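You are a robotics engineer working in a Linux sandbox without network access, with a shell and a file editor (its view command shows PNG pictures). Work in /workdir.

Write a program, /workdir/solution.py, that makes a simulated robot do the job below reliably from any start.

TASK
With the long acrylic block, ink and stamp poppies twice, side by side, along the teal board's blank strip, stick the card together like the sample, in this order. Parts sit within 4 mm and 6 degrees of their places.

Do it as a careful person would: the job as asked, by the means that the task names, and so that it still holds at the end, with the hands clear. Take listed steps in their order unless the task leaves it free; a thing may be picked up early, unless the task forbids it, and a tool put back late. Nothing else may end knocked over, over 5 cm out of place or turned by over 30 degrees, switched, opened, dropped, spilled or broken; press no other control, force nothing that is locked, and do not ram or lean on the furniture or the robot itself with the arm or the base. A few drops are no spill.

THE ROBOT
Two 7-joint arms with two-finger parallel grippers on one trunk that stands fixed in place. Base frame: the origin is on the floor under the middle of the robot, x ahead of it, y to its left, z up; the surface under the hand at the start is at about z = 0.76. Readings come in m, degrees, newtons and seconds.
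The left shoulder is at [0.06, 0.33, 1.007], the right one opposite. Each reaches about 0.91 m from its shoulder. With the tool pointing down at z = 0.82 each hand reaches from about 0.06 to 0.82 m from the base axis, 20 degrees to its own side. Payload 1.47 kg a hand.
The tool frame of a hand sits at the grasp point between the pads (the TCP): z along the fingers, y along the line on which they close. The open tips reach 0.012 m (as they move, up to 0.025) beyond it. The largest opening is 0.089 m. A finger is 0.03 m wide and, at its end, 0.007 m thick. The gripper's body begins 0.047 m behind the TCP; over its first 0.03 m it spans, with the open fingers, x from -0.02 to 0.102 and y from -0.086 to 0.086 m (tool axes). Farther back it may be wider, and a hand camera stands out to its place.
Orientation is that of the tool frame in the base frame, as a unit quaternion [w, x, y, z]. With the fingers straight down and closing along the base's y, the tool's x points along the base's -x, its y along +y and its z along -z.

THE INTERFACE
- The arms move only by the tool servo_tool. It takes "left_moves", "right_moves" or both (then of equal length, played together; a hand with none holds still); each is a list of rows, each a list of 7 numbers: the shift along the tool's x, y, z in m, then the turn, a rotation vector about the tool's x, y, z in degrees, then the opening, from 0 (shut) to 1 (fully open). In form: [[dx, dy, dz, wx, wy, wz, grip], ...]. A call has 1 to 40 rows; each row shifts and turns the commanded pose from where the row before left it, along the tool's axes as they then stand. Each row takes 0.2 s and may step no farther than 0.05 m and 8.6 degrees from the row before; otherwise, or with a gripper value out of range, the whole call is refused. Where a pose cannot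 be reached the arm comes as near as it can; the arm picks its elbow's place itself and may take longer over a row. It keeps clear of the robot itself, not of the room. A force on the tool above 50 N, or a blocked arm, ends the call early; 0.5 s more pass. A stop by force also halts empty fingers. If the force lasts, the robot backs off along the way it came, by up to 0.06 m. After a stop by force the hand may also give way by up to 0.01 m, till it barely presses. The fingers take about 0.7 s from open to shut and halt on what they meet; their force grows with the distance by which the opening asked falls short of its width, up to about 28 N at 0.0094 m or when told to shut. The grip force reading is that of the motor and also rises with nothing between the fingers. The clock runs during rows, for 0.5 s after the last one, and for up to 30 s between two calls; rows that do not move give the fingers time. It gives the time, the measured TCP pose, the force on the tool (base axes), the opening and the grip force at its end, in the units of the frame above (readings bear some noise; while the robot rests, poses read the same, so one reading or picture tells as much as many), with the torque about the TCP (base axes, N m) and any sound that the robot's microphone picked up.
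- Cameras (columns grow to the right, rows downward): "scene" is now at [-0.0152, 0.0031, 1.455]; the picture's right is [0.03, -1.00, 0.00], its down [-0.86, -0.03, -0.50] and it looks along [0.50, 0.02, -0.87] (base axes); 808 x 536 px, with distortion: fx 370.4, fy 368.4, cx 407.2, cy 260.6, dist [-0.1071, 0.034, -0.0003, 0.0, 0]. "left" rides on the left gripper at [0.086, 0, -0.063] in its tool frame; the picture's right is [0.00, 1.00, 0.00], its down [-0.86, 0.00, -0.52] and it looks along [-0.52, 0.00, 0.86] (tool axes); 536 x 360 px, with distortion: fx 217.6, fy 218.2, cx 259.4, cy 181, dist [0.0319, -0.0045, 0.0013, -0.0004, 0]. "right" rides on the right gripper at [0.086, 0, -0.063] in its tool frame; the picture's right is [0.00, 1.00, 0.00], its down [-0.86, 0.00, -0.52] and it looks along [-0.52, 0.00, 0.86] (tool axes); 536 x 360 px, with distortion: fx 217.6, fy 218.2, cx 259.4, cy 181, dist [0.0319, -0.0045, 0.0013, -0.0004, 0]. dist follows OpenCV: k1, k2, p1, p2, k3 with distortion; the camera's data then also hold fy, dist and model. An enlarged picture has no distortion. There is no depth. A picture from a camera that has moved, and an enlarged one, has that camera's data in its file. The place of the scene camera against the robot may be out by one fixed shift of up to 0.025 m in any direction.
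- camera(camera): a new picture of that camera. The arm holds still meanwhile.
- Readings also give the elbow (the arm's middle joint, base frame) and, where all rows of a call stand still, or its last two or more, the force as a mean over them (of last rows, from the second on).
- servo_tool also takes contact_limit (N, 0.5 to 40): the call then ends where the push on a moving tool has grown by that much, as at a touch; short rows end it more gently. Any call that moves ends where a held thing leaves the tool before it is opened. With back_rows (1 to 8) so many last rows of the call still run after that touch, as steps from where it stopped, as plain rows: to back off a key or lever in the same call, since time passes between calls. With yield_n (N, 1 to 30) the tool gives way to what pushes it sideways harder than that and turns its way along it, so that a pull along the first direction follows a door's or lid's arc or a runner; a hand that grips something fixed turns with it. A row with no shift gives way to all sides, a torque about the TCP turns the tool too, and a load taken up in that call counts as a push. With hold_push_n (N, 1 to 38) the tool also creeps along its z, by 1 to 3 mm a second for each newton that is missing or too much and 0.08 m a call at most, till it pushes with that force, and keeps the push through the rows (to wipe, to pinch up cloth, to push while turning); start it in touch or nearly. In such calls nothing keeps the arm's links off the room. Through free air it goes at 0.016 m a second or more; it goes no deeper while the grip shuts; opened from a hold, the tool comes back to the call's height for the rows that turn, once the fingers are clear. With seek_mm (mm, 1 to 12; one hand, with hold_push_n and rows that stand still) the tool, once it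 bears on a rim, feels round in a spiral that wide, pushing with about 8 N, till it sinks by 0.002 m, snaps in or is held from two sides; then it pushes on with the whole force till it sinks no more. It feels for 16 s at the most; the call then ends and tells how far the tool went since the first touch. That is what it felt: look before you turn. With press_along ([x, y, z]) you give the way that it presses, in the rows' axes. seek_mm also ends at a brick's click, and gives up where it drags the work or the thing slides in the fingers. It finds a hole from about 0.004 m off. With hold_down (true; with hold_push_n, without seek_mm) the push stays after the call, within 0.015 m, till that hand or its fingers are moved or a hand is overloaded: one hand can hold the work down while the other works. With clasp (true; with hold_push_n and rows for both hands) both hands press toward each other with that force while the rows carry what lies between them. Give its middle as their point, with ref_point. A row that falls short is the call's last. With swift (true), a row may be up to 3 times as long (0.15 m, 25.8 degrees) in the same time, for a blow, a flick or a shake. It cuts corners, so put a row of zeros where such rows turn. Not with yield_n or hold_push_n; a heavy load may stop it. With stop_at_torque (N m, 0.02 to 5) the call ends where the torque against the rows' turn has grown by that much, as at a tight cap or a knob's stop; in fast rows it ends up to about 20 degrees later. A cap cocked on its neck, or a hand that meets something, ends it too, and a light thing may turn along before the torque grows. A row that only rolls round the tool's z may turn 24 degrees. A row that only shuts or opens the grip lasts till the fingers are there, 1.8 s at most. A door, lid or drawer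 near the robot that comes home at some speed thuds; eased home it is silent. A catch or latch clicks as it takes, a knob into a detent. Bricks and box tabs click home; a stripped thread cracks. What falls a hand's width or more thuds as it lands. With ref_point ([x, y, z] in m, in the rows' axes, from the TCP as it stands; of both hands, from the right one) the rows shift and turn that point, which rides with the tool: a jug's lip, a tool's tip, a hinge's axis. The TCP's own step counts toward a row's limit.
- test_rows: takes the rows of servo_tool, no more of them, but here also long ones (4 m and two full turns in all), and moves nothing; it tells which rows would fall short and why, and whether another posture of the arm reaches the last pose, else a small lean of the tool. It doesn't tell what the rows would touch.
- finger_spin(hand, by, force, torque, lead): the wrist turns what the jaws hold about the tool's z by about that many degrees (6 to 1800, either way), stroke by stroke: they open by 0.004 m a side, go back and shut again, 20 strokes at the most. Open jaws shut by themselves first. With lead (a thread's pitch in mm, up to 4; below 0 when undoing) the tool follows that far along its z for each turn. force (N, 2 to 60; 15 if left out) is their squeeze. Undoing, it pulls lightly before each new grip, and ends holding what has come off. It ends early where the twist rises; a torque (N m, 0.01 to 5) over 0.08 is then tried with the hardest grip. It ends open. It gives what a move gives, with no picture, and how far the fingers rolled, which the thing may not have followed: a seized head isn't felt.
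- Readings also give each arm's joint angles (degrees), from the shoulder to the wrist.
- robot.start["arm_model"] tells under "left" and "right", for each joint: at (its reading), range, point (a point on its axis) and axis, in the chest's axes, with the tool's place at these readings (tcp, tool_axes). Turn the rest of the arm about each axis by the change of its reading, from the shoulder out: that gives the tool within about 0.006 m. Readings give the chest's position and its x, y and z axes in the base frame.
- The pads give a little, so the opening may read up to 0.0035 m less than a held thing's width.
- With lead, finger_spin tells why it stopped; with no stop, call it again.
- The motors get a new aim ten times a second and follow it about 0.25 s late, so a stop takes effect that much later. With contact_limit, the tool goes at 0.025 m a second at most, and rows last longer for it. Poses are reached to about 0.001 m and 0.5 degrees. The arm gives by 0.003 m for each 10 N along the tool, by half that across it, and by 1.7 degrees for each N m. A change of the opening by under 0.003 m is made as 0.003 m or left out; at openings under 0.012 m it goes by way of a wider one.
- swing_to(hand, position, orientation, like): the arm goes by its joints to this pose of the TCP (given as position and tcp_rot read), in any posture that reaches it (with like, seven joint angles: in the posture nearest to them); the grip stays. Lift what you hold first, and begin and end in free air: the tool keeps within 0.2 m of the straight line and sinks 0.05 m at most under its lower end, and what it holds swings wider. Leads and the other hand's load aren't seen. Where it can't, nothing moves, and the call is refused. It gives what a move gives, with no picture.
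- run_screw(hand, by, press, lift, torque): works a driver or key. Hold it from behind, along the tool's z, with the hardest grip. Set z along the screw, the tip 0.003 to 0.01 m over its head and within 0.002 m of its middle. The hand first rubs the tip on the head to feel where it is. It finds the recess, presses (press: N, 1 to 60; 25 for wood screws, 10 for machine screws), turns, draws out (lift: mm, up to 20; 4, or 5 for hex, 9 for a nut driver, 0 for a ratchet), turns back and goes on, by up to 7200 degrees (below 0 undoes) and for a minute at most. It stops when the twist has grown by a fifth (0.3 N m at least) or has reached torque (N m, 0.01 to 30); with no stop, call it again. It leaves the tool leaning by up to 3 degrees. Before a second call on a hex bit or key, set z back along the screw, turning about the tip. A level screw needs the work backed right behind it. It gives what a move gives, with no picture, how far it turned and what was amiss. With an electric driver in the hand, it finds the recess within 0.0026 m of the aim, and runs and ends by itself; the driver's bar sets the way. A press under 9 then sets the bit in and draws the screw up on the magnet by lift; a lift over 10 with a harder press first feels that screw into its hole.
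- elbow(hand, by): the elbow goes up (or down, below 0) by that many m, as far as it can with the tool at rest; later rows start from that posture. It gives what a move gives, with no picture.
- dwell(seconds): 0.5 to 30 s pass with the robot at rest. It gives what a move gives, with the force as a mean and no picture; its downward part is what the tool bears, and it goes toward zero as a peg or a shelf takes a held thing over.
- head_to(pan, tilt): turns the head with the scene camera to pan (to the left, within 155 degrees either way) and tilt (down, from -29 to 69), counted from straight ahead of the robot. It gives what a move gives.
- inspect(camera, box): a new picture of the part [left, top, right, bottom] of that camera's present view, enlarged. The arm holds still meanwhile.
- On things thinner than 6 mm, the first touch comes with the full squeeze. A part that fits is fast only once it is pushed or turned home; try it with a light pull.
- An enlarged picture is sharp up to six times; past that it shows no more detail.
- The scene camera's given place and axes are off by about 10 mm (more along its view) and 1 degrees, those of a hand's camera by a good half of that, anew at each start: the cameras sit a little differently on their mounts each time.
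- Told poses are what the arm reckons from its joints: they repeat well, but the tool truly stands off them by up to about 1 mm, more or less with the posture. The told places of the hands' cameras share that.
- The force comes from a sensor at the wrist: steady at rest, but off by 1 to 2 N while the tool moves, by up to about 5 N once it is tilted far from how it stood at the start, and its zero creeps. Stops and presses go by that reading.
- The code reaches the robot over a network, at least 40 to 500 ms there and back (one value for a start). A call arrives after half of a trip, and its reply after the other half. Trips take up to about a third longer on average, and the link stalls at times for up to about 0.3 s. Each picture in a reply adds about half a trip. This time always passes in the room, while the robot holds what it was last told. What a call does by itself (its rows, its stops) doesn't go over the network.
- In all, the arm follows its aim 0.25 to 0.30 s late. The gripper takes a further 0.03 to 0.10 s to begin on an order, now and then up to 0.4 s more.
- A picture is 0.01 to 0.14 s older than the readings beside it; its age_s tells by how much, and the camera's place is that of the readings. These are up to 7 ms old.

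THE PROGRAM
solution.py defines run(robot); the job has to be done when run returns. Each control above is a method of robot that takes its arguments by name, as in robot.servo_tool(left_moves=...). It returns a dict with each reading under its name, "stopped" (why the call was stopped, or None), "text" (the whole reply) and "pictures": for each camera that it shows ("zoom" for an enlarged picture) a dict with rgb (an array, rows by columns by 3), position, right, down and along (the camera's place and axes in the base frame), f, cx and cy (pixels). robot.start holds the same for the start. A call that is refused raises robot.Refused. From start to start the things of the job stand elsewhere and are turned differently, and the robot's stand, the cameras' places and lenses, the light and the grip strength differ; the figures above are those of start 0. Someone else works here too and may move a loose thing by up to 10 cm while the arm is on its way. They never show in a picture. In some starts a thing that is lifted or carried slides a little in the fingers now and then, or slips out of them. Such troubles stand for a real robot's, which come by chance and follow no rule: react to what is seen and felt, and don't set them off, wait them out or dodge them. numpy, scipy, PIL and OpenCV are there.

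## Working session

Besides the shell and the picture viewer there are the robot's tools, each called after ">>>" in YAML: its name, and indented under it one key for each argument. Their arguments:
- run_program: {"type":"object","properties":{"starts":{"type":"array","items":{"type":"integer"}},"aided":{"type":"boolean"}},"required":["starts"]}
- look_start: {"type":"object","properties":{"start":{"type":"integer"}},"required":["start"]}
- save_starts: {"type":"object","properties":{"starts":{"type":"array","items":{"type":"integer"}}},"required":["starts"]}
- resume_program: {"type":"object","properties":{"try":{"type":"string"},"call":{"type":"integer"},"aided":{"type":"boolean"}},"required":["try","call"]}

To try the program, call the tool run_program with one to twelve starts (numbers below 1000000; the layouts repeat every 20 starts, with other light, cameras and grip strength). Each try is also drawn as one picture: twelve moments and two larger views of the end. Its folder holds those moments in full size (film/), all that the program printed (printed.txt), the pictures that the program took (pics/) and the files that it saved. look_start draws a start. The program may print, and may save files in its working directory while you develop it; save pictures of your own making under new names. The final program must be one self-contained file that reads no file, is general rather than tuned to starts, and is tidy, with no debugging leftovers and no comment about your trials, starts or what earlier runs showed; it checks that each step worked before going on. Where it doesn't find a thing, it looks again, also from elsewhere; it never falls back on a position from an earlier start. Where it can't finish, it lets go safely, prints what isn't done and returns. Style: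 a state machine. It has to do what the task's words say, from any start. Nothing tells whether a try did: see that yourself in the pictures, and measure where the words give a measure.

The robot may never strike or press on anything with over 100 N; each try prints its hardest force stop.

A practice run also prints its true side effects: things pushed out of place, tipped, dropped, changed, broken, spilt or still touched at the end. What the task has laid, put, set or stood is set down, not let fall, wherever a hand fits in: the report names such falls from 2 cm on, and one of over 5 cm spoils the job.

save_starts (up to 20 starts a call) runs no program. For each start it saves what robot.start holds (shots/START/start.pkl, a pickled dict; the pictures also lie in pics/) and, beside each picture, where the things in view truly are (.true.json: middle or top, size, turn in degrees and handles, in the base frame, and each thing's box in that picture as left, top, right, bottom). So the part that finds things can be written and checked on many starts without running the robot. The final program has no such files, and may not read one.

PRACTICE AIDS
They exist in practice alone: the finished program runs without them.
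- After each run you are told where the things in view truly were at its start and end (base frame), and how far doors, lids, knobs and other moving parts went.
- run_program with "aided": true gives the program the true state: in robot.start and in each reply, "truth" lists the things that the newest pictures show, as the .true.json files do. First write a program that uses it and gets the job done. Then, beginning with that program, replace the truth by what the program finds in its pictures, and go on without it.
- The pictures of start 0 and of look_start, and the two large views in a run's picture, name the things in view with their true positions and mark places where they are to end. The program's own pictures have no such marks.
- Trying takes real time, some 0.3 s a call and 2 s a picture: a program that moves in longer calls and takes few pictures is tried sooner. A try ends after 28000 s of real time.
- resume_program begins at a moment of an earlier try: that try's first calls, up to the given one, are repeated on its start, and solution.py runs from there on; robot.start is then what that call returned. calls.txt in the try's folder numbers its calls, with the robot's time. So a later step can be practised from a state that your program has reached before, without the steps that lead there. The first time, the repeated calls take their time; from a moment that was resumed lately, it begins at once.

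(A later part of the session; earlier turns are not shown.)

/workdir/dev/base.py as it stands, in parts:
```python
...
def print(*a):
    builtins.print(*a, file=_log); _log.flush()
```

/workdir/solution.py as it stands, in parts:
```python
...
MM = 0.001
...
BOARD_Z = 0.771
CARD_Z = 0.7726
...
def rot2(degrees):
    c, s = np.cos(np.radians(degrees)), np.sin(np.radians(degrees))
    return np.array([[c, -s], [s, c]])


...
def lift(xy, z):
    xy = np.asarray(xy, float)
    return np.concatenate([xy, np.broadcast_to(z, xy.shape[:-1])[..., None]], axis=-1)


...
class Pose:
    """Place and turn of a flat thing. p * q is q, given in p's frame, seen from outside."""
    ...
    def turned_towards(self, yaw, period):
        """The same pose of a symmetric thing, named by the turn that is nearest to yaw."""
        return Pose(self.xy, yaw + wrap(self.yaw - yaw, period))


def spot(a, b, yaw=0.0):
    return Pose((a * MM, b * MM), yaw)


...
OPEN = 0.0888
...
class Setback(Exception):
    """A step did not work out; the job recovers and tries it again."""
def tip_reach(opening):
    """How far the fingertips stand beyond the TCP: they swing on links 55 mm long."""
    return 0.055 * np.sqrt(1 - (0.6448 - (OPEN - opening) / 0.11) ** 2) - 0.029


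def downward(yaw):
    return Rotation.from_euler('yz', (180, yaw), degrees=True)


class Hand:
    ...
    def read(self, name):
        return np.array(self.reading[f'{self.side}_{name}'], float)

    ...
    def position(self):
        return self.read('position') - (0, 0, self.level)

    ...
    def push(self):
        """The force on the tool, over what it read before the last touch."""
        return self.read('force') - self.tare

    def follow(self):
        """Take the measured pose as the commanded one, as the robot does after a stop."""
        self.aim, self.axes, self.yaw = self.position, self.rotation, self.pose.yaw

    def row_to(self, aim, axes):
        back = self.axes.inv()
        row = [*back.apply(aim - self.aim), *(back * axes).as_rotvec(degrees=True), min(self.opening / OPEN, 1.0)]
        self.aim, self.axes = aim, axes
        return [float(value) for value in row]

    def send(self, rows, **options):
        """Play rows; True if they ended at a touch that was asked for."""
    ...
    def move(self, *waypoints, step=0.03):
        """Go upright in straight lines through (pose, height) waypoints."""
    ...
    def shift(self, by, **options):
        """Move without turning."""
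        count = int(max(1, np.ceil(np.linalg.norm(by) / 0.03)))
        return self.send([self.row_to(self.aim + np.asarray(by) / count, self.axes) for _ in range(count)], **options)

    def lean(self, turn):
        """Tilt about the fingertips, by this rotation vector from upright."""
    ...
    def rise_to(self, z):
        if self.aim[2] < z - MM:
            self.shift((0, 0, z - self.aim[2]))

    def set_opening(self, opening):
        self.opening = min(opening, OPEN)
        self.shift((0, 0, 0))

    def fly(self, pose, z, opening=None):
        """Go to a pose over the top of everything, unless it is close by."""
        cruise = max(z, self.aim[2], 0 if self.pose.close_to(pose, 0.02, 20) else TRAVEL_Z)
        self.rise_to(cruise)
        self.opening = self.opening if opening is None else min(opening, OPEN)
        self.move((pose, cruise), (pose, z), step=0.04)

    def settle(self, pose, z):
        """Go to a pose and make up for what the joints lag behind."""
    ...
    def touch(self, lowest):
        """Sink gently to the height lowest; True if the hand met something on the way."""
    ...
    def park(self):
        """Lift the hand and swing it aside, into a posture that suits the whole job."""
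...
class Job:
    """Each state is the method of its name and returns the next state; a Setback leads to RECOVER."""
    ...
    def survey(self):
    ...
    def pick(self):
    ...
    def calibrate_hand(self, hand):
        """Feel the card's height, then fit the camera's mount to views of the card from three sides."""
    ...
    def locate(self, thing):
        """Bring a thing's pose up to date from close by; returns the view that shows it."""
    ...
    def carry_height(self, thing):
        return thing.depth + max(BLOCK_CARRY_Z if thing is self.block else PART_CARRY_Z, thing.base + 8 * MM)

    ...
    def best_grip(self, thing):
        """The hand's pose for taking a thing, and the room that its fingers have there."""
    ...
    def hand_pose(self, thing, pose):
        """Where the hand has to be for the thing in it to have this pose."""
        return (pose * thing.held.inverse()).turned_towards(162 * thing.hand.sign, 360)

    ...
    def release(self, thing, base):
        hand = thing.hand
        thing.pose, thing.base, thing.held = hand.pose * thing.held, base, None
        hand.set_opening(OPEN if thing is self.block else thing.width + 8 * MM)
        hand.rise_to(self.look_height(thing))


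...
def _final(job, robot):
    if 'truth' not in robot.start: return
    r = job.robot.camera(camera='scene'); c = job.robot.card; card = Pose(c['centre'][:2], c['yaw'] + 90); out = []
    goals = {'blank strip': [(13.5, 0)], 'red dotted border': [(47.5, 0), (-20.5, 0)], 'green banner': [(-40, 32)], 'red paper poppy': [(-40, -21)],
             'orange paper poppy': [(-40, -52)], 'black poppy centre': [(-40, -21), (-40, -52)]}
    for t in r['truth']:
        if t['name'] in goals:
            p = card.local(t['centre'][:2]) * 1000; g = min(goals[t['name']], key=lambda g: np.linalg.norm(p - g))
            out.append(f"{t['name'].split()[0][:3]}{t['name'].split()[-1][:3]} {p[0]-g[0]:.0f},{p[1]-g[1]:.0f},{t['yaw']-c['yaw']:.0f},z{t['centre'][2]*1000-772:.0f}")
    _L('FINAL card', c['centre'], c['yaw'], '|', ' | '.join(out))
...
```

```bash
cd /workdir/dev; cat > exp31.py <<'E'

out = open('exp.txt', 'w')
def log(*a): print(*a, file=out, flush=True)
class P:
    def __init__(s, robot):
        s.robot = robot; s.j = j = Job(robot); j.survey(); j.calibrate_hand(j.left); s.h = j.left
        for p in j.parts: p.pose = s.h.card * p.stand
    def truth(s, name):
        ts = [t for t in s.h.reading.get('truth', []) if t['name'] == name] or [t for t in s.robot.camera(camera='left')['truth'] if t['name'] == name]
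        return ts[0]
    def put(s, part, ab):
        j, h = s.j, s.h; j.to_do = [part]; j.locate(part); j.pick()
        h.move((j.hand_pose(part, h.card * spot(*ab)), j.carry_height(part))); h.touch(BOARD_Z + part.depth - 3 * MM); j.release(part, BOARD_Z)
    def trial(s, part, name, label, preload=0, squeeze=4, hold=0, slow=False, lean=0, wide=12):
        j, h = s.j, s.h
        t = s.truth(name); part.base = BOARD_Z; part.failed_grips.clear()
        try: j.locate(part)
        except Setback as e: return log(label, 'lost')
        pose = j.best_grip(part)[0]; z0 = t['centre'][2]
        h.fly(pose, BOARD_Z + 0.045, part.width + wide * MM); h.settle(pose, BOARD_Z + 5 * MM + tip_reach(h.opening))
        if lean: h.lean(lift(lean * rot2(h.yaw) @ (0, 1), 0))
        h.touch(BOARD_Z + tip_reach(h.opening) - 4 * MM); zt = h.position[2]; text = ''
        try:
            if hold:
                rows = []
                for o in np.linspace(h.opening, part.width - squeeze * MM, 6 if slow else 2)[1:]:
                    h.opening = o; rows.append(h.row_to(h.aim, h.axes))
                h.send([h.row_to(h.aim, h.axes)[:6] + [(part.width + wide * MM) / OPEN]] * 4 + rows + [rows[-1]] * 3, hold_push_n=hold); h.follow()
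            else:
                h.shift((0, 0, tip_reach(part.width) - tip_reach(h.opening) - 0.3 * MM * preload))
                h.set_opening(part.width - squeeze * MM)
            text = f"gap {h.read('finger_gap')*1000:.1f} gf {h.read('grasp_force')} dz {(h.position[2]-zt)*1000:.1f} Fz {h.push[2]:.1f}"
            h.shift((0, 0, 15 * MM)); h.shift((0, 0.03, 0)); h.shift((0, -0.03, 0))
            t = s.truth(name); text += f" -> gap {h.read('finger_gap')*1000:.1f} gf {h.read('grasp_force')} up {(t['centre'][2]-z0)*1000:.0f} tilt {t['tilt']:.0f}"
            ok = t['centre'][2] - z0 > 0.006
            if ok: h.touch(BOARD_Z + tip_reach(part.width) - 3 * MM)
        except Setback as e: ok = False; text += ' LEFT'
        try: h.set_opening(part.width + 10 * MM)
        except Setback: pass
        for _ in range(2):
            with suppress(Setback): h.rise_to(0.83)
        log(name[:5], label, 'OK  ' if ok else 'FAIL', text)
def run(robot):
    x = P(robot)
    for k, name, ab in ((5, 'green banner', (14, 118)), (4, 'red paper poppy', (16, 190))):
        part = x.j.parts[k]; x.put(part, ab)
        for rep in range(2):
            for label, kw in (('pre6', dict(preload=6)), ('pre14', dict(preload=14)), ('pre6 sq1.5', dict(preload=6, squeeze=1.5)), ('pre14 sq1.5', dict(preload=14, squeeze=1.5)),
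                              ('hold8', dict(hold=8)), ('hold20 sq2', dict(hold=20, squeeze=2)), ('lean10 pre6', dict(preload=6, lean=10)), ('plain sq1.5', dict(squeeze=1.5))):
                x.trial(part, name, label, **kw)
    x.h.park()
E
cat parts/p[1-5]_*.py exp31.py > ../solution.py
```

```text
(no output)
```

>>> run_program:
  starts: [7]
  aided: true

```text
start 7: the program crashed; ended at 383 s after 335 calls; force stops 0; side effects: pc red is still touched; picture: runs/072_start7/film.png
truly, at the start (base frame, m): long acrylic block middle [0.592, -0.325, 0.772], turned 92.0 degrees; blank strip middle [0.337, -0.112, 0.78], turned -90.0 degrees; red dotted border middle [0.415, -0.112, 0.78], turned -90.0 degrees; red dotted border middle [0.457, -0.112, 0.78], turned -90.0 degrees; green banner middle [0.453, 0.22, 0.78], turned -90.0 degrees; red paper poppy middle [0.393, 0.258, 0.78], turned -90.0 degrees; orange paper poppy middle [0.393, 0.186, 0.78], turned -90.0 degrees; black poppy centre middle [0.329, 0.258, 0.781], turned -90.0 degrees; black poppy centre middle [0.329, 0.186, 0.781], turned -90.0 degrees; sample card easel middle [0.454, 0.06, 0.831], turned -90.0 degrees; teal layout board middle [0.385, 0.06, 0.769], turned -90.0 degrees; cream card base middle [0.345, 0.06, 0.772], turned -90.0 degrees; grid paper middle [0.686, 0.098, 0.763], its own corners [[0.547, 0.314, 0.763], [0.546, -0.118, 0.763], [0.825, -0.119, 0.763], [0.826, 0.313, 0.763]], 100% lying open; folded white card base middle [0.704, 0.122, 0.764], its own corners [[0.653, 0.192, 0.765], [0.653, 0.052, 0.765], [0.653, 0.052, 0.764], [0.653, 0.192, 0.764]], 52% lying open; poppy stamp case lid middle [0.749, 0.3, 0.777], turned to -0.0 degrees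 (shut 0.0, open 184.0); black ink pad middle [0.408, -0.281, 0.769], turned -5.0 degrees
truly, at the end (base frame, m): long acrylic block middle [0.592, -0.325, 0.772], turned 92.0 degrees; blank strip middle [0.337, -0.112, 0.78], turned -90.0 degrees; red dotted border middle [0.415, -0.112, 0.78], turned -90.0 degrees; red dotted border middle [0.457, -0.112, 0.78], turned -90.0 degrees; green banner middle [0.369, 0.293, 0.772], turned -89.0 degrees; red paper poppy middle [0.408, 0.271, 0.772], turned -122.0 degrees; orange paper poppy middle [0.393, 0.186, 0.78], turned -90.0 degrees; black poppy centre middle [0.328, 0.258, 0.781], turned -90.0 degrees; black poppy centre middle [0.328, 0.186, 0.781], turned -90.0 degrees; sample card easel middle [0.453, 0.06, 0.831], turned -90.0 degrees; teal layout board middle [0.384, 0.06, 0.769], turned -90.0 degrees; cream card base middle [0.344, 0.06, 0.772], turned -90.0 degrees; stamp cleaner spray trigger middle [0.548, -0.62, 0.94], turned to -0.0 degrees (shut 0.0, open 20.0); dragonfly cling stamp middle [0.696, 0.248, 0.767], turned -79.0 degrees; grid paper middle [0.686, 0.098, 0.763], its own corners [[0.547, 0.314, 0.763], [0.546, -0.118, 0.763], [0.825, -0.119, 0.763], [0.826, 0.313, 0.763]], 100% lying open; folded white card base middle [0.704, 0.122, 0.764], its own corners [[0.653, 0.192, 0.765], [0.653, 0.052, 0.765], [0.653, 0.052, 0.764], [0.653, 0.192, 0.764]], 52% lying open
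truly, parts that move: poppy stamp case lid turns from 0 (shut) to 184 (open) degrees: -0 at the start, -0 to -0 on the way, -0 at the end; plate of the stamping platform turns from 0 (shut) to 108 (open) degrees: -0.2 at the start, -0.2 to -0.2 on the way, -0.2 at the end; stamp cleaner spray trigger turns from 0 (shut) to 20 (open) degrees: -0 at the start, -0 to -0 on the way, -0 at the end
Traceback (most recent call last):
  File "solution.py", line 1415, in run
    part = x.j.parts[k]; x.put(part, ab)
                         ~~~~~^^^^^^^^^^
  File "solution.py", line 1381, in put
    j, h = s.j, s.h; j.to_do = [part]; j.locate(part); j.pick()
                                                       ~~~~~~^^
  File "solution.py", line 840, in pick
    raise Setback(f'the fingers missed the {thing.name}')
<run_path>.Setback: the fingers missed the red poppy
```

```bash
cd /workdir; cat $(ls -d runs/* | tail -1)/exp.txt
```

```text
green pre6 FAIL gap 20.0 gf 17.7 dz 0.6 Fz 5.3 LEFT
green pre14 FAIL gap 20.0 gf 17.5 dz 0.4 Fz 11.1 LEFT
green pre6 sq1.5 OK   gap 20.0 gf 16.8 dz 0.7 Fz 6.1 -> gap 20.0 gf 26.8 up 13 tilt 0
green pre14 sq1.5 FAIL gap 20.0 gf 16.7 dz 0.3 Fz 10.8 LEFT
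green hold8 FAIL gap 20.0 gf 17.7 dz 0.6 Fz 9.0 LEFT
green hold20 sq2 OK   gap 20.0 gf 15.6 dz 0.5 Fz 21.0 -> gap 20.0 gf 15.4 up 6 tilt 0
green lean10 pre6 OK   gap 20.0 gf 15.9 dz 0.3 Fz 4.8 -> gap 20.0 gf 16.4 up 14 tilt 0
green plain sq1.5 FAIL gap 18.1 gf 0.0 dz 2.4 Fz 3.4 -> gap 18.1 gf 0.1 up 0 tilt 0
green pre6 FAIL gap 16.3 gf 0.1 dz 1.9 Fz 8.5 -> gap 16.3 gf 0.1 up 0 tilt 0
green pre14 OK   gap 20.0 gf 17.1 dz 0.0 Fz 11.4 -> gap 20.0 gf 16.4 up 11 tilt 0
green pre6 sq1.5 FAIL gap 20.0 gf 26.2 dz 0.8 Fz 5.0 LEFT
green pre14 sq1.5 FAIL gap 18.1 gf 0.2 dz -3.5 Fz -1.7 -> gap 18.1 gf 0.0 up 0 tilt 0
green hold8 OK   gap 20.0 gf 16.4 dz 0.4 Fz 10.4 -> gap 20.0 gf 17.1 up 11 tilt 0
green hold20 sq2 FAIL gap 20.0 gf 14.8 dz 0.3 Fz 19.4 LEFT
green lean10 pre6 OK   gap 20.0 gf 17.0 dz 0.2 Fz 6.4 -> gap 20.0 gf 17.0 up 13 tilt 0
green plain sq1.5 FAIL  LEFT
```

```bash
cd /workdir/dev; cat > exp32.py <<'E'

out = open('exp.txt', 'w')
def log(*a): print(*a, file=out, flush=True)
class P:
    def __init__(s, robot):
        s.robot = robot; s.j = j = Job(robot); j.survey(); j.calibrate_hand(j.left); s.h = j.left
        for p in j.parts: p.pose = s.h.card * p.stand
    def truth(s, name):
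        ts = [t for t in s.h.reading.get('truth', []) if t['name'] == name] or [t for t in s.robot.camera(camera='left')['truth'] if t['name'] == name]
        return ts[0]
    def put(s, part, ab):
        j, h = s.j, s.h; j.to_do = [part]; j.locate(part); j.pick()
        h.move((j.hand_pose(part, h.card * spot(*ab)), j.carry_height(part))); h.touch(CARD_Z + part.depth - 3 * MM); j.release(part, CARD_Z); s.home = h.card * spot(*ab)
    def trial(s, part, name, label, preload=6, squeeze=4, lean=0, roll=0, wide=10):
        j, h = s.j, s.h
        t = s.truth(name); part.base = CARD_Z; part.pose = Pose(t['centre'][:2], t['yaw'] + 90).turned_towards(0, part.symmetry); z0 = t['centre'][2]
        pose = (part.pose * spot(0, 0, 90)); reach = tip_reach(part.width + wide * MM); h.rise_to(0.81)
        side = rot2(pose.yaw) @ (1, 0); over = 13 * MM * np.sign(lean) * np.cos(np.radians(lean))
        h.fly(Pose(pose.xy - over * side, pose.yaw), 0.815, part.width + wide * MM); h.settle(Pose(pose.xy - over * side, pose.yaw), CARD_Z + 5 * MM + reach + 15 * MM * abs(np.sin(np.radians(lean))))
        if lean:
            for a in np.linspace(0, lean, int(np.ceil(abs(lean) / 12)) + 1)[1:]:
                tips = h.aim + h.axes.apply((0, 0, reach)); ax = Rotation.from_rotvec(lift(a * rot2(h.yaw) @ (0, 1), 0), degrees=True) * downward(h.yaw)
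                mid = Rotation.concatenate([h.axes, ax]).mean(); h.send([h.row_to(tips - x.apply((0, 0, reach)), x) for x in (mid, ax)])
        h.touch(h.aim[2] - 10 * MM); zt = h.position[2]; text = ''; stage = 'close'
        try:
            h.shift((0, 0, tip_reach(part.width) - reach - 0.3 * MM * preload))
            h.set_opening(part.width - squeeze * MM)
            text = f"gap {h.read('finger_gap')*1000:.1f} gf {h.read('grasp_force')} dz {(h.position[2]-zt)*1000:.1f} Fz {h.push[2]:.1f}"
            d = s.home.xy - part.pose.xy; d = lift(np.array((0, 0.025 * (1 if d[1] > 0 else -1))), 0)
            for stage, by in (('lift', (0, 0, 4 * MM)), ('lift2', (0, 0, 7 * MM)), ('go', d), ('back', -d), ('go2', d), ('back2', -d), ('home', lift(s.home.xy - part.pose.xy, 0))):
                h.shift(by)
                if not h.holding: raise Setback('')
                if stage in ('lift2', 'back2'): t = s.truth(name); text += f" up {(t['centre'][2]-z0)*1000:.0f} t{t['tilt']:.0f}"
            h.touch(h.aim[2] - 14 * MM); ok = 'OK  '
        except Setback as e: ok = 'LOST ' + stage
        with suppress(Setback): h.set_opening(part.width + 10 * MM)
        for _ in range(2):
            with suppress(Setback): h.rise_to(0.82)
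        for _ in range(6):
            rv = (h.axes.inv() * downward(h.yaw)).as_rotvec(); n = int(np.degrees(np.linalg.norm(rv)) // 7) + 1; a0 = h.axes
            h.send([h.row_to(h.aim, a0 * Rotation.from_rotvec(rv * i / n)) for i in range(1, n + 1)]); break
        log(name[:5], label, ok, text)
def run(robot):
    x = P(robot)
    for k, name, ab in ((5, 'green banner', (-25, 0)), (4, 'red paper poppy', (22, 0))):
        part = x.j.parts[k]; x.put(part, ab)
        for rep in range(3):
            for label, kw in (('pre6', {}), ('lean6', dict(lean=6)), ('lean12', dict(lean=12)), ('lean24', dict(lean=24)), ('pre6 sq0.7', dict(squeeze=0.7)), ('pre10 shut', dict(preload=10, squeeze=19))):
                x.trial(part, name, label, **kw)
    x.h.park()
E
cat parts/p[1-5]_*.py exp32.py > ../solution.py
```

```text
(no output)
```

>>> run_program:
  starts: [7]
  aided: true

```text
start 7: the program ran to its end; ended at 663 s after 621 calls; force stops 1, the hardest at 68 N; side effects: none; picture: runs/073_start7/film.png
truly, at the start (base frame, m): long acrylic block middle [0.592, -0.325, 0.772], turned 92.0 degrees; blank strip middle [0.337, -0.112, 0.78], turned -90.0 degrees; red dotted border middle [0.415, -0.112, 0.78], turned -90.0 degrees; red dotted border middle [0.457, -0.112, 0.78], turned -90.0 degrees; green banner middle [0.453, 0.22, 0.78], turned -90.0 degrees; red paper poppy middle [0.393, 0.258, 0.78], turned -90.0 degrees; orange paper poppy middle [0.393, 0.186, 0.78], turned -90.0 degrees; black poppy centre middle [0.329, 0.258, 0.781], turned -90.0 degrees; black poppy centre middle [0.329, 0.186, 0.781], turned -90.0 degrees; sample card easel middle [0.454, 0.06, 0.831], turned -90.0 degrees; teal layout board middle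 [0.385, 0.06, 0.769], turned -90.0 degrees; cream card base middle [0.345, 0.06, 0.772], turned -90.0 degrees; grid paper middle [0.686, 0.098, 0.763], its own corners [[0.547, 0.314, 0.763], [0.546, -0.118, 0.763], [0.825, -0.119, 0.763], [0.826, 0.313, 0.763]], 100% lying open; folded white card base middle [0.704, 0.122, 0.764], its own corners [[0.653, 0.192, 0.765], [0.653, 0.052, 0.765], [0.653, 0.052, 0.764], [0.653, 0.192, 0.764]], 52% lying open; poppy stamp case lid middle [0.749, 0.3, 0.777], turned to -0.0 degrees (shut 0.0, open 184.0); black ink pad middle [0.408, -0.281, 0.769], turned -5.0 degrees
truly, at the end (base frame, m): long acrylic block middle [0.592, -0.325, 0.772], turned 92.0 degrees; blank strip middle [0.337, -0.112, 0.78], turned -90.0 degrees; red dotted border middle [0.415, -0.112, 0.78], turned -90.0 degrees; red dotted border middle [0.457, -0.112, 0.78], turned -90.0 degrees; green banner middle [0.319, 0.061, 0.775], turned -90.0 degrees; red paper poppy middle [0.366, 0.061, 0.775], turned -85.0 degrees; orange paper poppy middle [0.392, 0.186, 0.78], turned -90.0 degrees; black poppy centre middle [0.328, 0.258, 0.781], turned -90.0 degrees; black poppy centre middle [0.328, 0.186, 0.781], turned -90.0 degrees; stamp cleaner spray trigger middle [0.548, -0.62, 0.94], turned to -0.0 degrees (shut 0.0, open 20.0); stamp cleaner spray middle [0.575, -0.635, 0.872], turned -30.0 degrees; black ink pad middle [0.408, -0.281, 0.769], turned -5.0 degrees; stamp scrub pad middle [0.595, -0.5, 0.767], turned -93.0 degrees; plate of the stamping platform middle [0.626, 0.62, 0.775], turned to -0.2 degrees (shut 0.0, open 108.0); butterfly cling stamp middle [0.63, 0.62, 0.77], turned 90.0 degrees; poppy field cling stamp middle [0.592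, -0.325, 0.762], turned -88.0 degrees
truly, parts that move: poppy stamp case lid turns from 0 (shut) to 184 (open) degrees: -0 at the start, -0 to -0 on the way, -0 at the end; plate of the stamping platform turns from 0 (shut) to 108 (open) degrees: -0.2 at the start, -0.2 to -0.2 on the way, -0.2 at the end; stamp cleaner spray trigger turns from 0 (shut) to 20 (open) degrees: -0 at the start, -0 to -0 on the way, -0 at the end
```

```bash
cd /workdir; sort -s -k1,1 -k2,3 $(ls -d runs/* | tail -1)/exp.txt
```

```text
green lean12 OK   gap 20.0 gf 18.4 dz 0.6 Fz 6.0 up 8 t1 up 8 t1
green lean12 OK   gap 20.0 gf 14.7 dz 0.5 Fz 5.5 up 9 t1 up 9 t1
green lean12 OK   gap 20.0 gf 16.7 dz 0.3 Fz 4.1 up 9 t1 up 9 t1
green lean24 OK   gap 20.0 gf 16.2 dz -0.2 Fz 3.3 up 9 t1 up 9 t1
green lean24 OK   gap 20.0 gf 15.9 dz 0.2 Fz 5.6 up 8 t1 up 9 t1
green lean24 OK   gap 20.0 gf 16.2 dz 0.3 Fz 5.2 up 9 t0 up 9 t0
green lean6 LOST lift gap 20.0 gf 14.9 dz 0.3 Fz 3.9
green lean6 OK   gap 20.0 gf 16.0 dz 0.3 Fz 3.9 up 9 t1 up 8 t1
green lean6 OK   gap 20.0 gf 17.5 dz 0.3 Fz 4.2 up 9 t1 up 8 t1
green pre10 shut LOST close 
green pre10 shut LOST lift gap 0.0 gf 21.2 dz 1.2 Fz 10.1
green pre10 shut OK   gap 20.0 gf 27.0 dz 0.3 Fz 7.9 up 8 t0 up 7 t0
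green pre6 LOST lift gap 13.3 gf 1.7 dz 2.3 Fz 8.6
green pre6 LOST lift gap 20.0 gf 16.2 dz 0.4 Fz 5.9
green pre6 OK   gap 20.0 gf 15.2 dz 0.4 Fz 4.6 up 8 t0 up 9 t0
green pre6 sq0.7 LOST close 
green pre6 sq0.7 LOST close 
green pre6 sq0.7 LOST lift gap 20.0 gf 26.6 dz 0.1 Fz 5.0
red p lean12 OK   gap 25.2 gf 18.1 dz 0.0 Fz 7.1 up 9 t0 up 9 t1
red p lean12 LOST lift gap 24.8 gf 17.6 dz 0.4 Fz 5.0
red p lean12 OK   gap 25.2 gf 17.4 dz 0.5 Fz 5.8 up 9 t1 up 8 t1
red p lean24 LOST lift gap 22.9 gf 13.9 dz 1.1 Fz 6.9
red p lean24 LOST lift gap 22.6 gf 14.5 dz 1.2 Fz 6.8
red p lean24 LOST lift gap 22.9 gf 15.2 dz 1.1 Fz 7.4
red p lean6 LOST lift2 gap 25.2 gf 17.3 dz 0.5 Fz 4.2
red p lean6 OK   gap 25.2 gf 17.5 dz 0.5 Fz 4.6 up 9 t0 up 9 t0
red p lean6 OK   gap 25.2 gf 16.8 dz 0.4 Fz 5.7 up 9 t0 up 8 t1
red p pre10 shut OK   gap 25.2 gf 27.3 dz 0.5 Fz 7.4 up 8 t0 up 8 t0
red p pre10 shut LOST lift gap 0.0 gf 21.4 dz 1.3 Fz 8.2
red p pre10 shut OK   gap 25.2 gf 26.4 dz 0.6 Fz 7.3 up 8 t1 up 7 t1
red p pre6 OK   gap 25.2 gf 17.1 dz 0.6 Fz 3.5 up 9 t0 up 9 t0
red p pre6 sq0.7 LOST lift gap 25.2 gf 17.0 dz 0.2 Fz 5.3
red p pre6 LOST lift gap 20.0 gf 0.0 dz 1.5 Fz 6.5
red p pre6 sq0.7 OK   gap 25.2 gf 26.8 dz 0.5 Fz 5.7 up 9 t0 up 8 t0
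red p pre6 LOST go gap 25.2 gf 14.6 dz 0.6 Fz 5.0 up 9 t0
red p pre6 sq0.7 OK   gap 25.2 gf 25.8 dz 0.5 Fz 5.2 up 8 t1 up 9 t0
```

```bash
cd /workdir; ls; ls dev dev/parts; cat dev/build.sh; wc -l dev/parts/*
```

```text
dev
pics
runs
shots
solution.py
start0
dev:
base.py
brief.sh
build.sh
cal10.py
cal_test.py
cam.py
cds.py
collect.py
core0.py
devopts.py
drops.sh
droptest.py
ds.py
ed.py
exp1.py
exp10.py
exp11.py
exp12.py
exp13.py
exp14.py
exp15.py
exp2.py
exp20.py
exp21.py
exp22.py
exp23.py
exp24.py
exp25.py
exp26.py
exp3.py
exp30.py
exp31.py
exp32.py
exp4.py
exp5.py
exp6.py
exp7.py
exp8.py
exp9.py
explib.py
geo1.py
geo2.py
keep_dev.py
laid.sh
lib2.py
log.txt
mkexp.sh
mkres.sh
mont.py
ortho.py
parts
parts_v29
parts_v44
parts_v56
parts_v68
pics.py
resume_parts.py
resume_probe.py
sol.py
stats.py
sum.sh
t2.py
t3.py
t4.py
t5.py
t6.py
t_vis.py
vis.py
wrap.py

dev/parts:
p1_geometry.py
p2_vision.py
p3_things.py
p4_hand.py
p5_job.py
#!/bin/bash
cd /workdir/dev
cat parts/p[1-5]_*.py > sol.py
if [ "$1" = final ]; then cp sol.py ../solution.py; else cat sol.py wrap.py > ../solution.py; fi
python3 -c "import sol" && wc -l sol.py
  114 dev/parts/p1_geometry.py
  249 dev/parts/p2_vision.py
  139 dev/parts/p3_things.py
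  196 dev/parts/p4_hand.py
  671 dev/parts/p5_job.py
 1369 total
```

```bash
cd /workdir; cat dev/parts/p1_geometry.py dev/parts/p2_vision.py
```

```text
"""Stamp two poppy prints on the blank strip, then stick the card together like the sample.

Flat things are described in their own frame: axis a points to the top of the finished
card, axis b to its left. Sizes in the drawings are in mm, everything else is in m,
degrees and N. The job itself is the state machine `Job` at the end of the file.
"""
from contextlib import suppress
from dataclasses import dataclass, field
from enum import Enum, auto

import cv2
import numpy as np
from scipy.optimize import least_squares
from scipy.spatial.transform import Rotation

MM = 0.001

# Heights in the base frame. Each hand ties its own readings to them by touching the card.
TABLE_Z = 0.760
LABEL_Z = 0.764          # back of the stamp, seen through the block
BOARD_Z = 0.771
CARD_Z = 0.7726
FELT_Z = 0.778
STAND_Z = 0.7788         # top of the little stands that hold the parts ready
EASEL_Z = 0.892
TRAVEL_Z = 0.94          # an empty hand clears the easel here
PAPER = 0.0024           # thickness of a part with its sticky foam


# ---------------------------------------------------------------- plane geometry

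def rot2(degrees):
    c, s = np.cos(np.radians(degrees)), np.sin(np.radians(degrees))
    return np.array([[c, -s], [s, c]])


def wrap(degrees, period=360.0):
    return (degrees + period / 2) % period - period / 2


def lift(xy, z):
    xy = np.asarray(xy, float)
    return np.concatenate([xy, np.broadcast_to(z, xy.shape[:-1])[..., None]], axis=-1)


def prism(outline, low, high):
    return np.vstack([lift(outline, low), lift(outline, high)])


def rectangle(a, b, centre=(0, 0)):
    return (np.array([[-a, -b], [a, -b], [a, b], [-a, b]]) / 2 + centre) * MM


def circle(radius, centre=(0, 0), degrees=np.arange(0, 360, 10)):
    turn = np.radians(degrees)
    return (radius * np.stack([np.cos(turn), np.sin(turn)], axis=1) + centre) * MM


def depth_in(outline, xy):
    """How far a point lies inside an outline; negative outside."""
    return cv2.pointPolygonTest(np.float32(outline / MM), tuple(float(v) for v in xy / MM), True) * MM


def edge_points(outline, spacing):
    """Points along an anticlockwise outline, with their outward normals."""
    points, normals = [], []
    for p, q in zip(outline, np.roll(outline, -1, axis=0)):
        length = np.linalg.norm(q - p)
        if length > 0:
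            count = max(1, int(length / spacing))
            points += [p + (q - p) * (i + 0.5) / count for i in range(count)]
            normals += [np.array([q[1] - p[1], p[0] - q[0]]) / length] * count
    return np.array(points), np.array(normals)


def clearance(outline, others):
    """The least gap between an outline and others; negative where they overlap."""
    points = np.vstack([outline, edge_points(outline, 2 * MM)[0]])
    return min((-depth_in(other, point) for other in others for point in points), default=1.0)


class Pose:
    """Place and turn of a flat thing. p * q is q, given in p's frame, seen from outside."""

    def __init__(self, xy=(0, 0), yaw=0.0):
        self.xy, self.yaw = np.array(xy, float), float(yaw)

    def at(self, local):
        return self.xy + np.asarray(local, float) @ rot2(self.yaw).T

    def local(self, xy):
        return (np.asarray(xy, float) - self.xy) @ rot2(self.yaw)

    def inverse(self):
        return Pose(self.local((0, 0)), -self.yaw)

    def __mul__(self, other):
        return Pose(self.at(other.xy), self.yaw + other.yaw)

    def distance(self, other):
        return float(np.linalg.norm(self.xy - other.xy))

    def close_to(self, other, distance, degrees, period=360.0):
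        return self.distance(other) <= distance and abs(wrap(self.yaw - other.yaw, period)) <= degrees

    def turned_towards(self, yaw, period):
        """The same pose of a symmetric thing, named by the turn that is nearest to yaw."""
        return Pose(self.xy, yaw + wrap(self.yaw - yaw, period))


def spot(a, b, yaw=0.0):
    return Pose((a * MM, b * MM), yaw)


# ---------------------------------------------------------------- colours

def ramp(value, low, high):
    return np.clip((value - low) / (high - low), 0, 1)


def warmth(rgb):
    return (rgb[..., 0] - rgb[..., 1]) / (rgb[..., 0] + rgb[..., 1] + 10)


def yellowness(rgb):
    return (rgb[..., 1] - rgb[..., 2]) / (rgb[..., 1] + rgb[..., 2] + 10)


def teal(rgb):
    return ramp(warmth(rgb), -0.05, -0.17) * ramp(rgb.max(axis=-1), 30, 60)


def pale(rgb):
    return ramp(warmth(rgb), -0.17, -0.04) * ramp(rgb.max(axis=-1), 30, 70)


def white(rgb):
    return pale(rgb) * ramp(yellowness(rgb), 0.12, 0.05)


def red(rgb):
    return ramp(warmth(rgb) - np.maximum(yellowness(rgb), 0), 0.08, 0.35)


def orange(rgb):
    return ramp(yellowness(rgb), 0.08, 0.33) * ramp(warmth(rgb), -0.1, 0.05)


def green(rgb):
    return ramp(yellowness(rgb), 0.04, 0.22) * ramp(warmth(rgb), -0.02, -0.14)


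def black(rgb):
    """Graded, so that neither a highlight nor the blur of a bright neighbour eats much of it."""
    return ramp(rgb.max(axis=-1), 180, 0) * ramp(np.ptp(rgb, axis=-1), 85, 0) * ramp(warmth(rgb), -0.26, 0) / 2


def navy(rgb):
    rgb = cv2.GaussianBlur(rgb, (0, 0), 0.8)
    return ramp(warmth(rgb) + yellowness(rgb), -0.08, -0.3) * ramp(rgb.max(axis=-1), 150, 100)


def brightness(rgb):
    return rgb[..., 2] / 128


def inked(rgb):
    """Thin dark marks, whatever the light on the paper around them."""
    grey = rgb.mean(axis=-1)
    return 2 * (1 - grey / (cv2.morphologyEx(grey, cv2.MORPH_CLOSE, np.ones((13, 13))) + 5))


# ---------------------------------------------------------------- pictures

class View:
    """A picture with its camera. fix corrects the told mount: a shift and a rotation vector."""

    def __init__(self, picture, fix=np.zeros(6)):
        self.picture = picture
        told = np.array([picture['right'], picture['down'], picture['along']], float).T
        self.origin = np.array(picture['position'], float) + told @ fix[:3]
        self.axes = told @ Rotation.from_rotvec(fix[3:]).as_matrix()
        self.focal = np.array([picture['f'], picture.get('fy', picture['f'])], float)
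        self.centre = np.array([picture['cx'], picture['cy']], float)
        self.dist = np.array(picture.get('dist', np.zeros(5)), float)
        self.clear = np.ones(picture['rgb'].shape[:2], np.uint8)

    def project(self, points):
        seen = (points - self.origin) @ self.axes
        flat = np.clip(seen[..., :2] / np.maximum(seen[..., 2:], 1e-3), -1.8, 1.8)
        x, y = flat[..., 0], flat[..., 1]
        k1, k2, p1, p2, k3 = self.dist
        r2 = x * x + y * y
        radial = 1 + r2 * (k1 + r2 * (k2 + r2 * k3))
        bent = np.stack([x * radial + 2 * p1 * x * y + p2 * (r2 + 2 * x * x),
                         y * radial + 2 * p2 * x * y + p1 * (r2 + 2 * y * y)], axis=-1)
        return bent * self.focal + self.centre

    def ground(self, pixels, z):
        """Where the rays through these pixels meet the level z."""
        flat = ((pixels - self.centre) / self.focal).reshape(-1, 1, 2)
        rays = lift(cv2.undistortPoints(flat, np.eye(3), self.dist).reshape(-1, 2), 1.0) @ self.axes.T
        return self.origin[:2] + rays[:, :2] * ((z - self.origin[2]) / rays[:, 2:])

    def hide(self, corners):
        """Leave the convex body with these corners out of all measurements."""
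        body = (corners[:, None] + (corners - corners[:, None]) * np.linspace(0, 1, 9)[:, None, None, None])
        body = body.reshape(-1, 3)
        body = body[(body - self.origin) @ self.axes[:, 2] > 0.005]
        if len(body) >= 3:
            cv2.fillConvexPoly(self.clear, cv2.convexHull(self.project(body).astype(np.int32)), 0)

    def sample(self, colour, points, blur=0.0):
        """A colour measure at a 2-D array of points, and which of them are in sight."""
        pixels = self.project(points).astype(np.float32)
        measure = colour(self.picture['rgb'].astype(np.float32)).astype(np.float32)
        if blur:
            distance = np.linalg.norm(points.mean(axis=(0, 1)) - self.origin)
            measure = cv2.GaussianBlur(measure, (0, 0), blur * self.focal[0] / distance)
        return (cv2.remap(measure, pixels, None, cv2.INTER_LINEAR),
                cv2.remap(self.clear, pixels, None, cv2.INTER_NEAREST).astype(np.float32))

    def plan(self, colour, pose, z, half, cell, blur=0.0):
        """The level z around a pose as seen from above; columns run along a, rows along b."""
        a, b = (np.arange(-n, n + 1) * cell for n in np.broadcast_to(half, 2))
        return self.sample(colour, lift(pose.at(np.stack(np.meshgrid(a, b), axis=-1)), z), blur)


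class Pattern:
    """How a flat thing looks from above in one colour measure: values, and where they count."""

    def __init__(self, colour, outline, band, cell=0.25 * MM, blur=0.5 * MM, least=0.6):
        """A filled outline, judged within band of its edge; a match must reach the quality least."""
        self.colour, self.band, self.cell, self.blur, self.least = colour, band, cell, blur, least
        self.extent = np.abs(outline).max(axis=0) + band
        self.half = np.ceil(self.extent / cell).astype(int)
        self.values = np.zeros(2 * self.half[::-1] + 1, np.float32)
        self.paint(outline, 1.0)
        inside = self.values.astype(np.uint8)
        from_edge = sum(cv2.distanceTransform(side, cv2.DIST_L2, 3) for side in (inside, 1 - inside))
        self.inside = self.values.copy()
        self.weights = np.float32(from_edge * cell <= band)

    def paint(self, outline, value):
        corners = np.round((outline / self.cell + self.half) * 16).astype(np.int32)
        cv2.fillPoly(self.values, [corners], value, shift=4)

    def resampled(self, cell, blur):
        half = np.ceil(self.extent / cell).astype(int)
        scale = self.cell / cell
        shrink = np.column_stack([np.eye(2) * scale, half - self.half * scale])
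        soft = [cv2.GaussianBlur(self.values, (0, 0), blur / self.cell),
                cv2.GaussianBlur(self.weights, (0, 0), 0.4 / scale)]
        return half, [cv2.warpAffine(layer, shrink, tuple(int(n) for n in 2 * half + 1)) for layer in soft]


def correlate(image, clear, values, weights):
    """Normalised correlation over the pixels in sight, for every shift of the pattern."""
    def total(layer, kernel):
        return cv2.matchTemplate(layer, kernel, cv2.TM_CCORR)

    values = values - np.float32(np.average(values, weights=weights))
    count = total(clear, weights) + 1e-3
    image_sum, pattern_sum = total(clear * image, weights), total(clear, weights * values)
    image_spread = total(clear * image ** 2, weights) - image_sum ** 2 / count
    pattern_spread = total(clear, weights * values ** 2) - pattern_sum ** 2 / count
    shared = total(clear * image, weights * values) - image_sum * pattern_sum / count
    spread = np.maximum(pattern_spread * (image_spread + 0.004 * count), 1e-6)
    in_sight = pattern_spread / np.sum(weights * values ** 2)
    return shared / np.sqrt(spread) * ramp(in_sight, 0.2, 0.4)


def best_pose(view, pattern, near, z, reach, turn, cell):
    """One pass over all shifts within reach and all turns within turn, on a grid of cell."""
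    blur = max(0.6 * cell, pattern.blur)
    half, (values, weights) = pattern.resampled(cell, blur)
    shifts = int(np.ceil(reach / cell))
    radius = int(np.hypot(*half) + 1.42 * shifts) + 1
    layers = view.plan(pattern.colour, near, z, radius, cell, 0.8 * blur)
    step = np.degrees(1.5 / np.hypot(*half))
    steps = int(np.ceil(turn / step))
    best = Pose(near.xy, near.yaw), -1.0
    for yaw in np.linspace(-turn, turn, 2 * steps + 1):
        turned = np.column_stack([rot2(yaw), radius - rot2(yaw) @ (half + shifts)])
        size = tuple(int(n) for n in 2 * (half + shifts) + 1)
        image, clear = (cv2.warpAffine(layer, turned, size, flags=cv2.INTER_LINEAR | cv2.WARP_INVERSE_MAP)
                        for layer in layers)
        _, quality, _, peak = cv2.minMaxLoc(correlate(image, clear, values, weights))
        if quality > best[1]:
            best = near * Pose(yaw=yaw) * Pose((np.array(peak) - shifts) * cell), quality
    return best, step


def match(view, pattern, near, z, reach, turn):
    """The pose at level z where the pattern fits best, from coarse to fine, and how well it fits."""
    cell = max(min(reach / 8, pattern.band / 2), pattern.cell)
    while True:
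        (near, quality), step = best_pose(view, pattern, near, z, reach, turn, cell)
        if cell <= pattern.cell:
            return near, quality
        reach, turn, cell = 2 * cell, min(turn, 1.5 * step), max(cell / 2.5, pattern.cell)


def find_edges(view, card, points, normals, reach):
    """Where the pale card gives way to teal near these points of its outline,
    which of them are in sight, and which of those show a sound edge."""
    points, normals = card.at(points), normals @ rot2(card.yaw).T
    steps = np.linspace(-reach, reach, 41)
    lines = lift(points[:, None] + steps[:, None] * normals[:, None], CARD_Z)
    profile, clear = view.sample(lambda rgb: rgb[..., 0], lines)
    fall = -np.gradient(cv2.GaussianBlur(profile, (9, 1), 1.5), axis=1)
    around_peak = np.abs(np.arange(len(steps)) - fall.argmax(axis=1)[:, None]) <= 8
    weight = np.maximum(fall - 0.5 * fall.max(axis=1)[:, None], 0) * around_peak + 1e-12
    offset = weight @ steps / weight.sum(axis=1)
    in_sight = clear.all(axis=1)
    sound = in_sight & (np.abs(offset) < 0.85 * reach) & (profile[:, 0] > 1.2 * profile[:, -1])
    return points + offset[:, None] * normals, in_sight, sound


def fit_card(view, near):
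    """The card's exact pose from its edges; None unless both long and short ones bear it out."""
    points, normals = edge_points(CARD_OUTLINE, 1.5 * MM)
    change = np.zeros(3)

    def gaps(x):
        return np.sum(((near * spot(*x)).local(found) - points) * normals, axis=1) / MM

    for reach in (3.5 * MM, 1.5 * MM):
        found, in_sight, sound = find_edges(view, near * spot(*change), points, normals, reach)
        change = least_squares(lambda x: np.r_[gaps(x)[sound], 0.3 * x], change, loss='cauchy', f_scale=0.4).x
    agree = sound & (np.abs(gaps(change)) < 0.7)
    if all(np.sum(agree & side) >= max(4, np.sum(in_sight & side) / 2) for side in np.abs(normals.T) > 0.5):
        return near * spot(*change)
    return None


def fit_camera(sightings):
    """From (view, rough pose) of the card seen several ways: the camera's fix, the card's
    pose, and the share of its edge that agrees with them."""
    points, normals = edge_points(CARD_OUTLINE, 3 * MM)
    views, poses = zip(*sightings)
    fix, card = np.zeros(6), poses[-1]
    for reach in (8 * MM, 4 * MM, 2.5 * MM):
        edges = []
        for view, pose in zip(views, poses):
            view = View(view.picture, fix)
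            found, _, sound = find_edges(view, pose, points, normals, reach)
            if sound.sum() > 10:
                edges.append((view.picture, view.project(lift(found[sound], CARD_Z)), sound))

        def misfit(x):
            pose = Pose(x[6:8], x[8])
            gaps = [np.sum((pose.local(View(picture, x[:6]).ground(pixels, CARD_Z)) - points[sound])
                           * normals[sound], axis=1) / MM for picture, pixels, sound in edges]
            return np.concatenate(gaps + [x[:3] / 0.01, x[3:6] / 0.02])

        fit = least_squares(misfit, np.r_[fix, card.xy, card.yaw], loss='cauchy', f_scale=0.4,
                            x_scale=[1e-3] * 8 + [0.1])
        fix, card = fit.x[:6], Pose(fit.x[6:8], fit.x[8])
        poses = [card] * len(views)
    return fix, card, np.sum(np.abs(fit.fun) < 0.6) / (len(points) * len(views))
```

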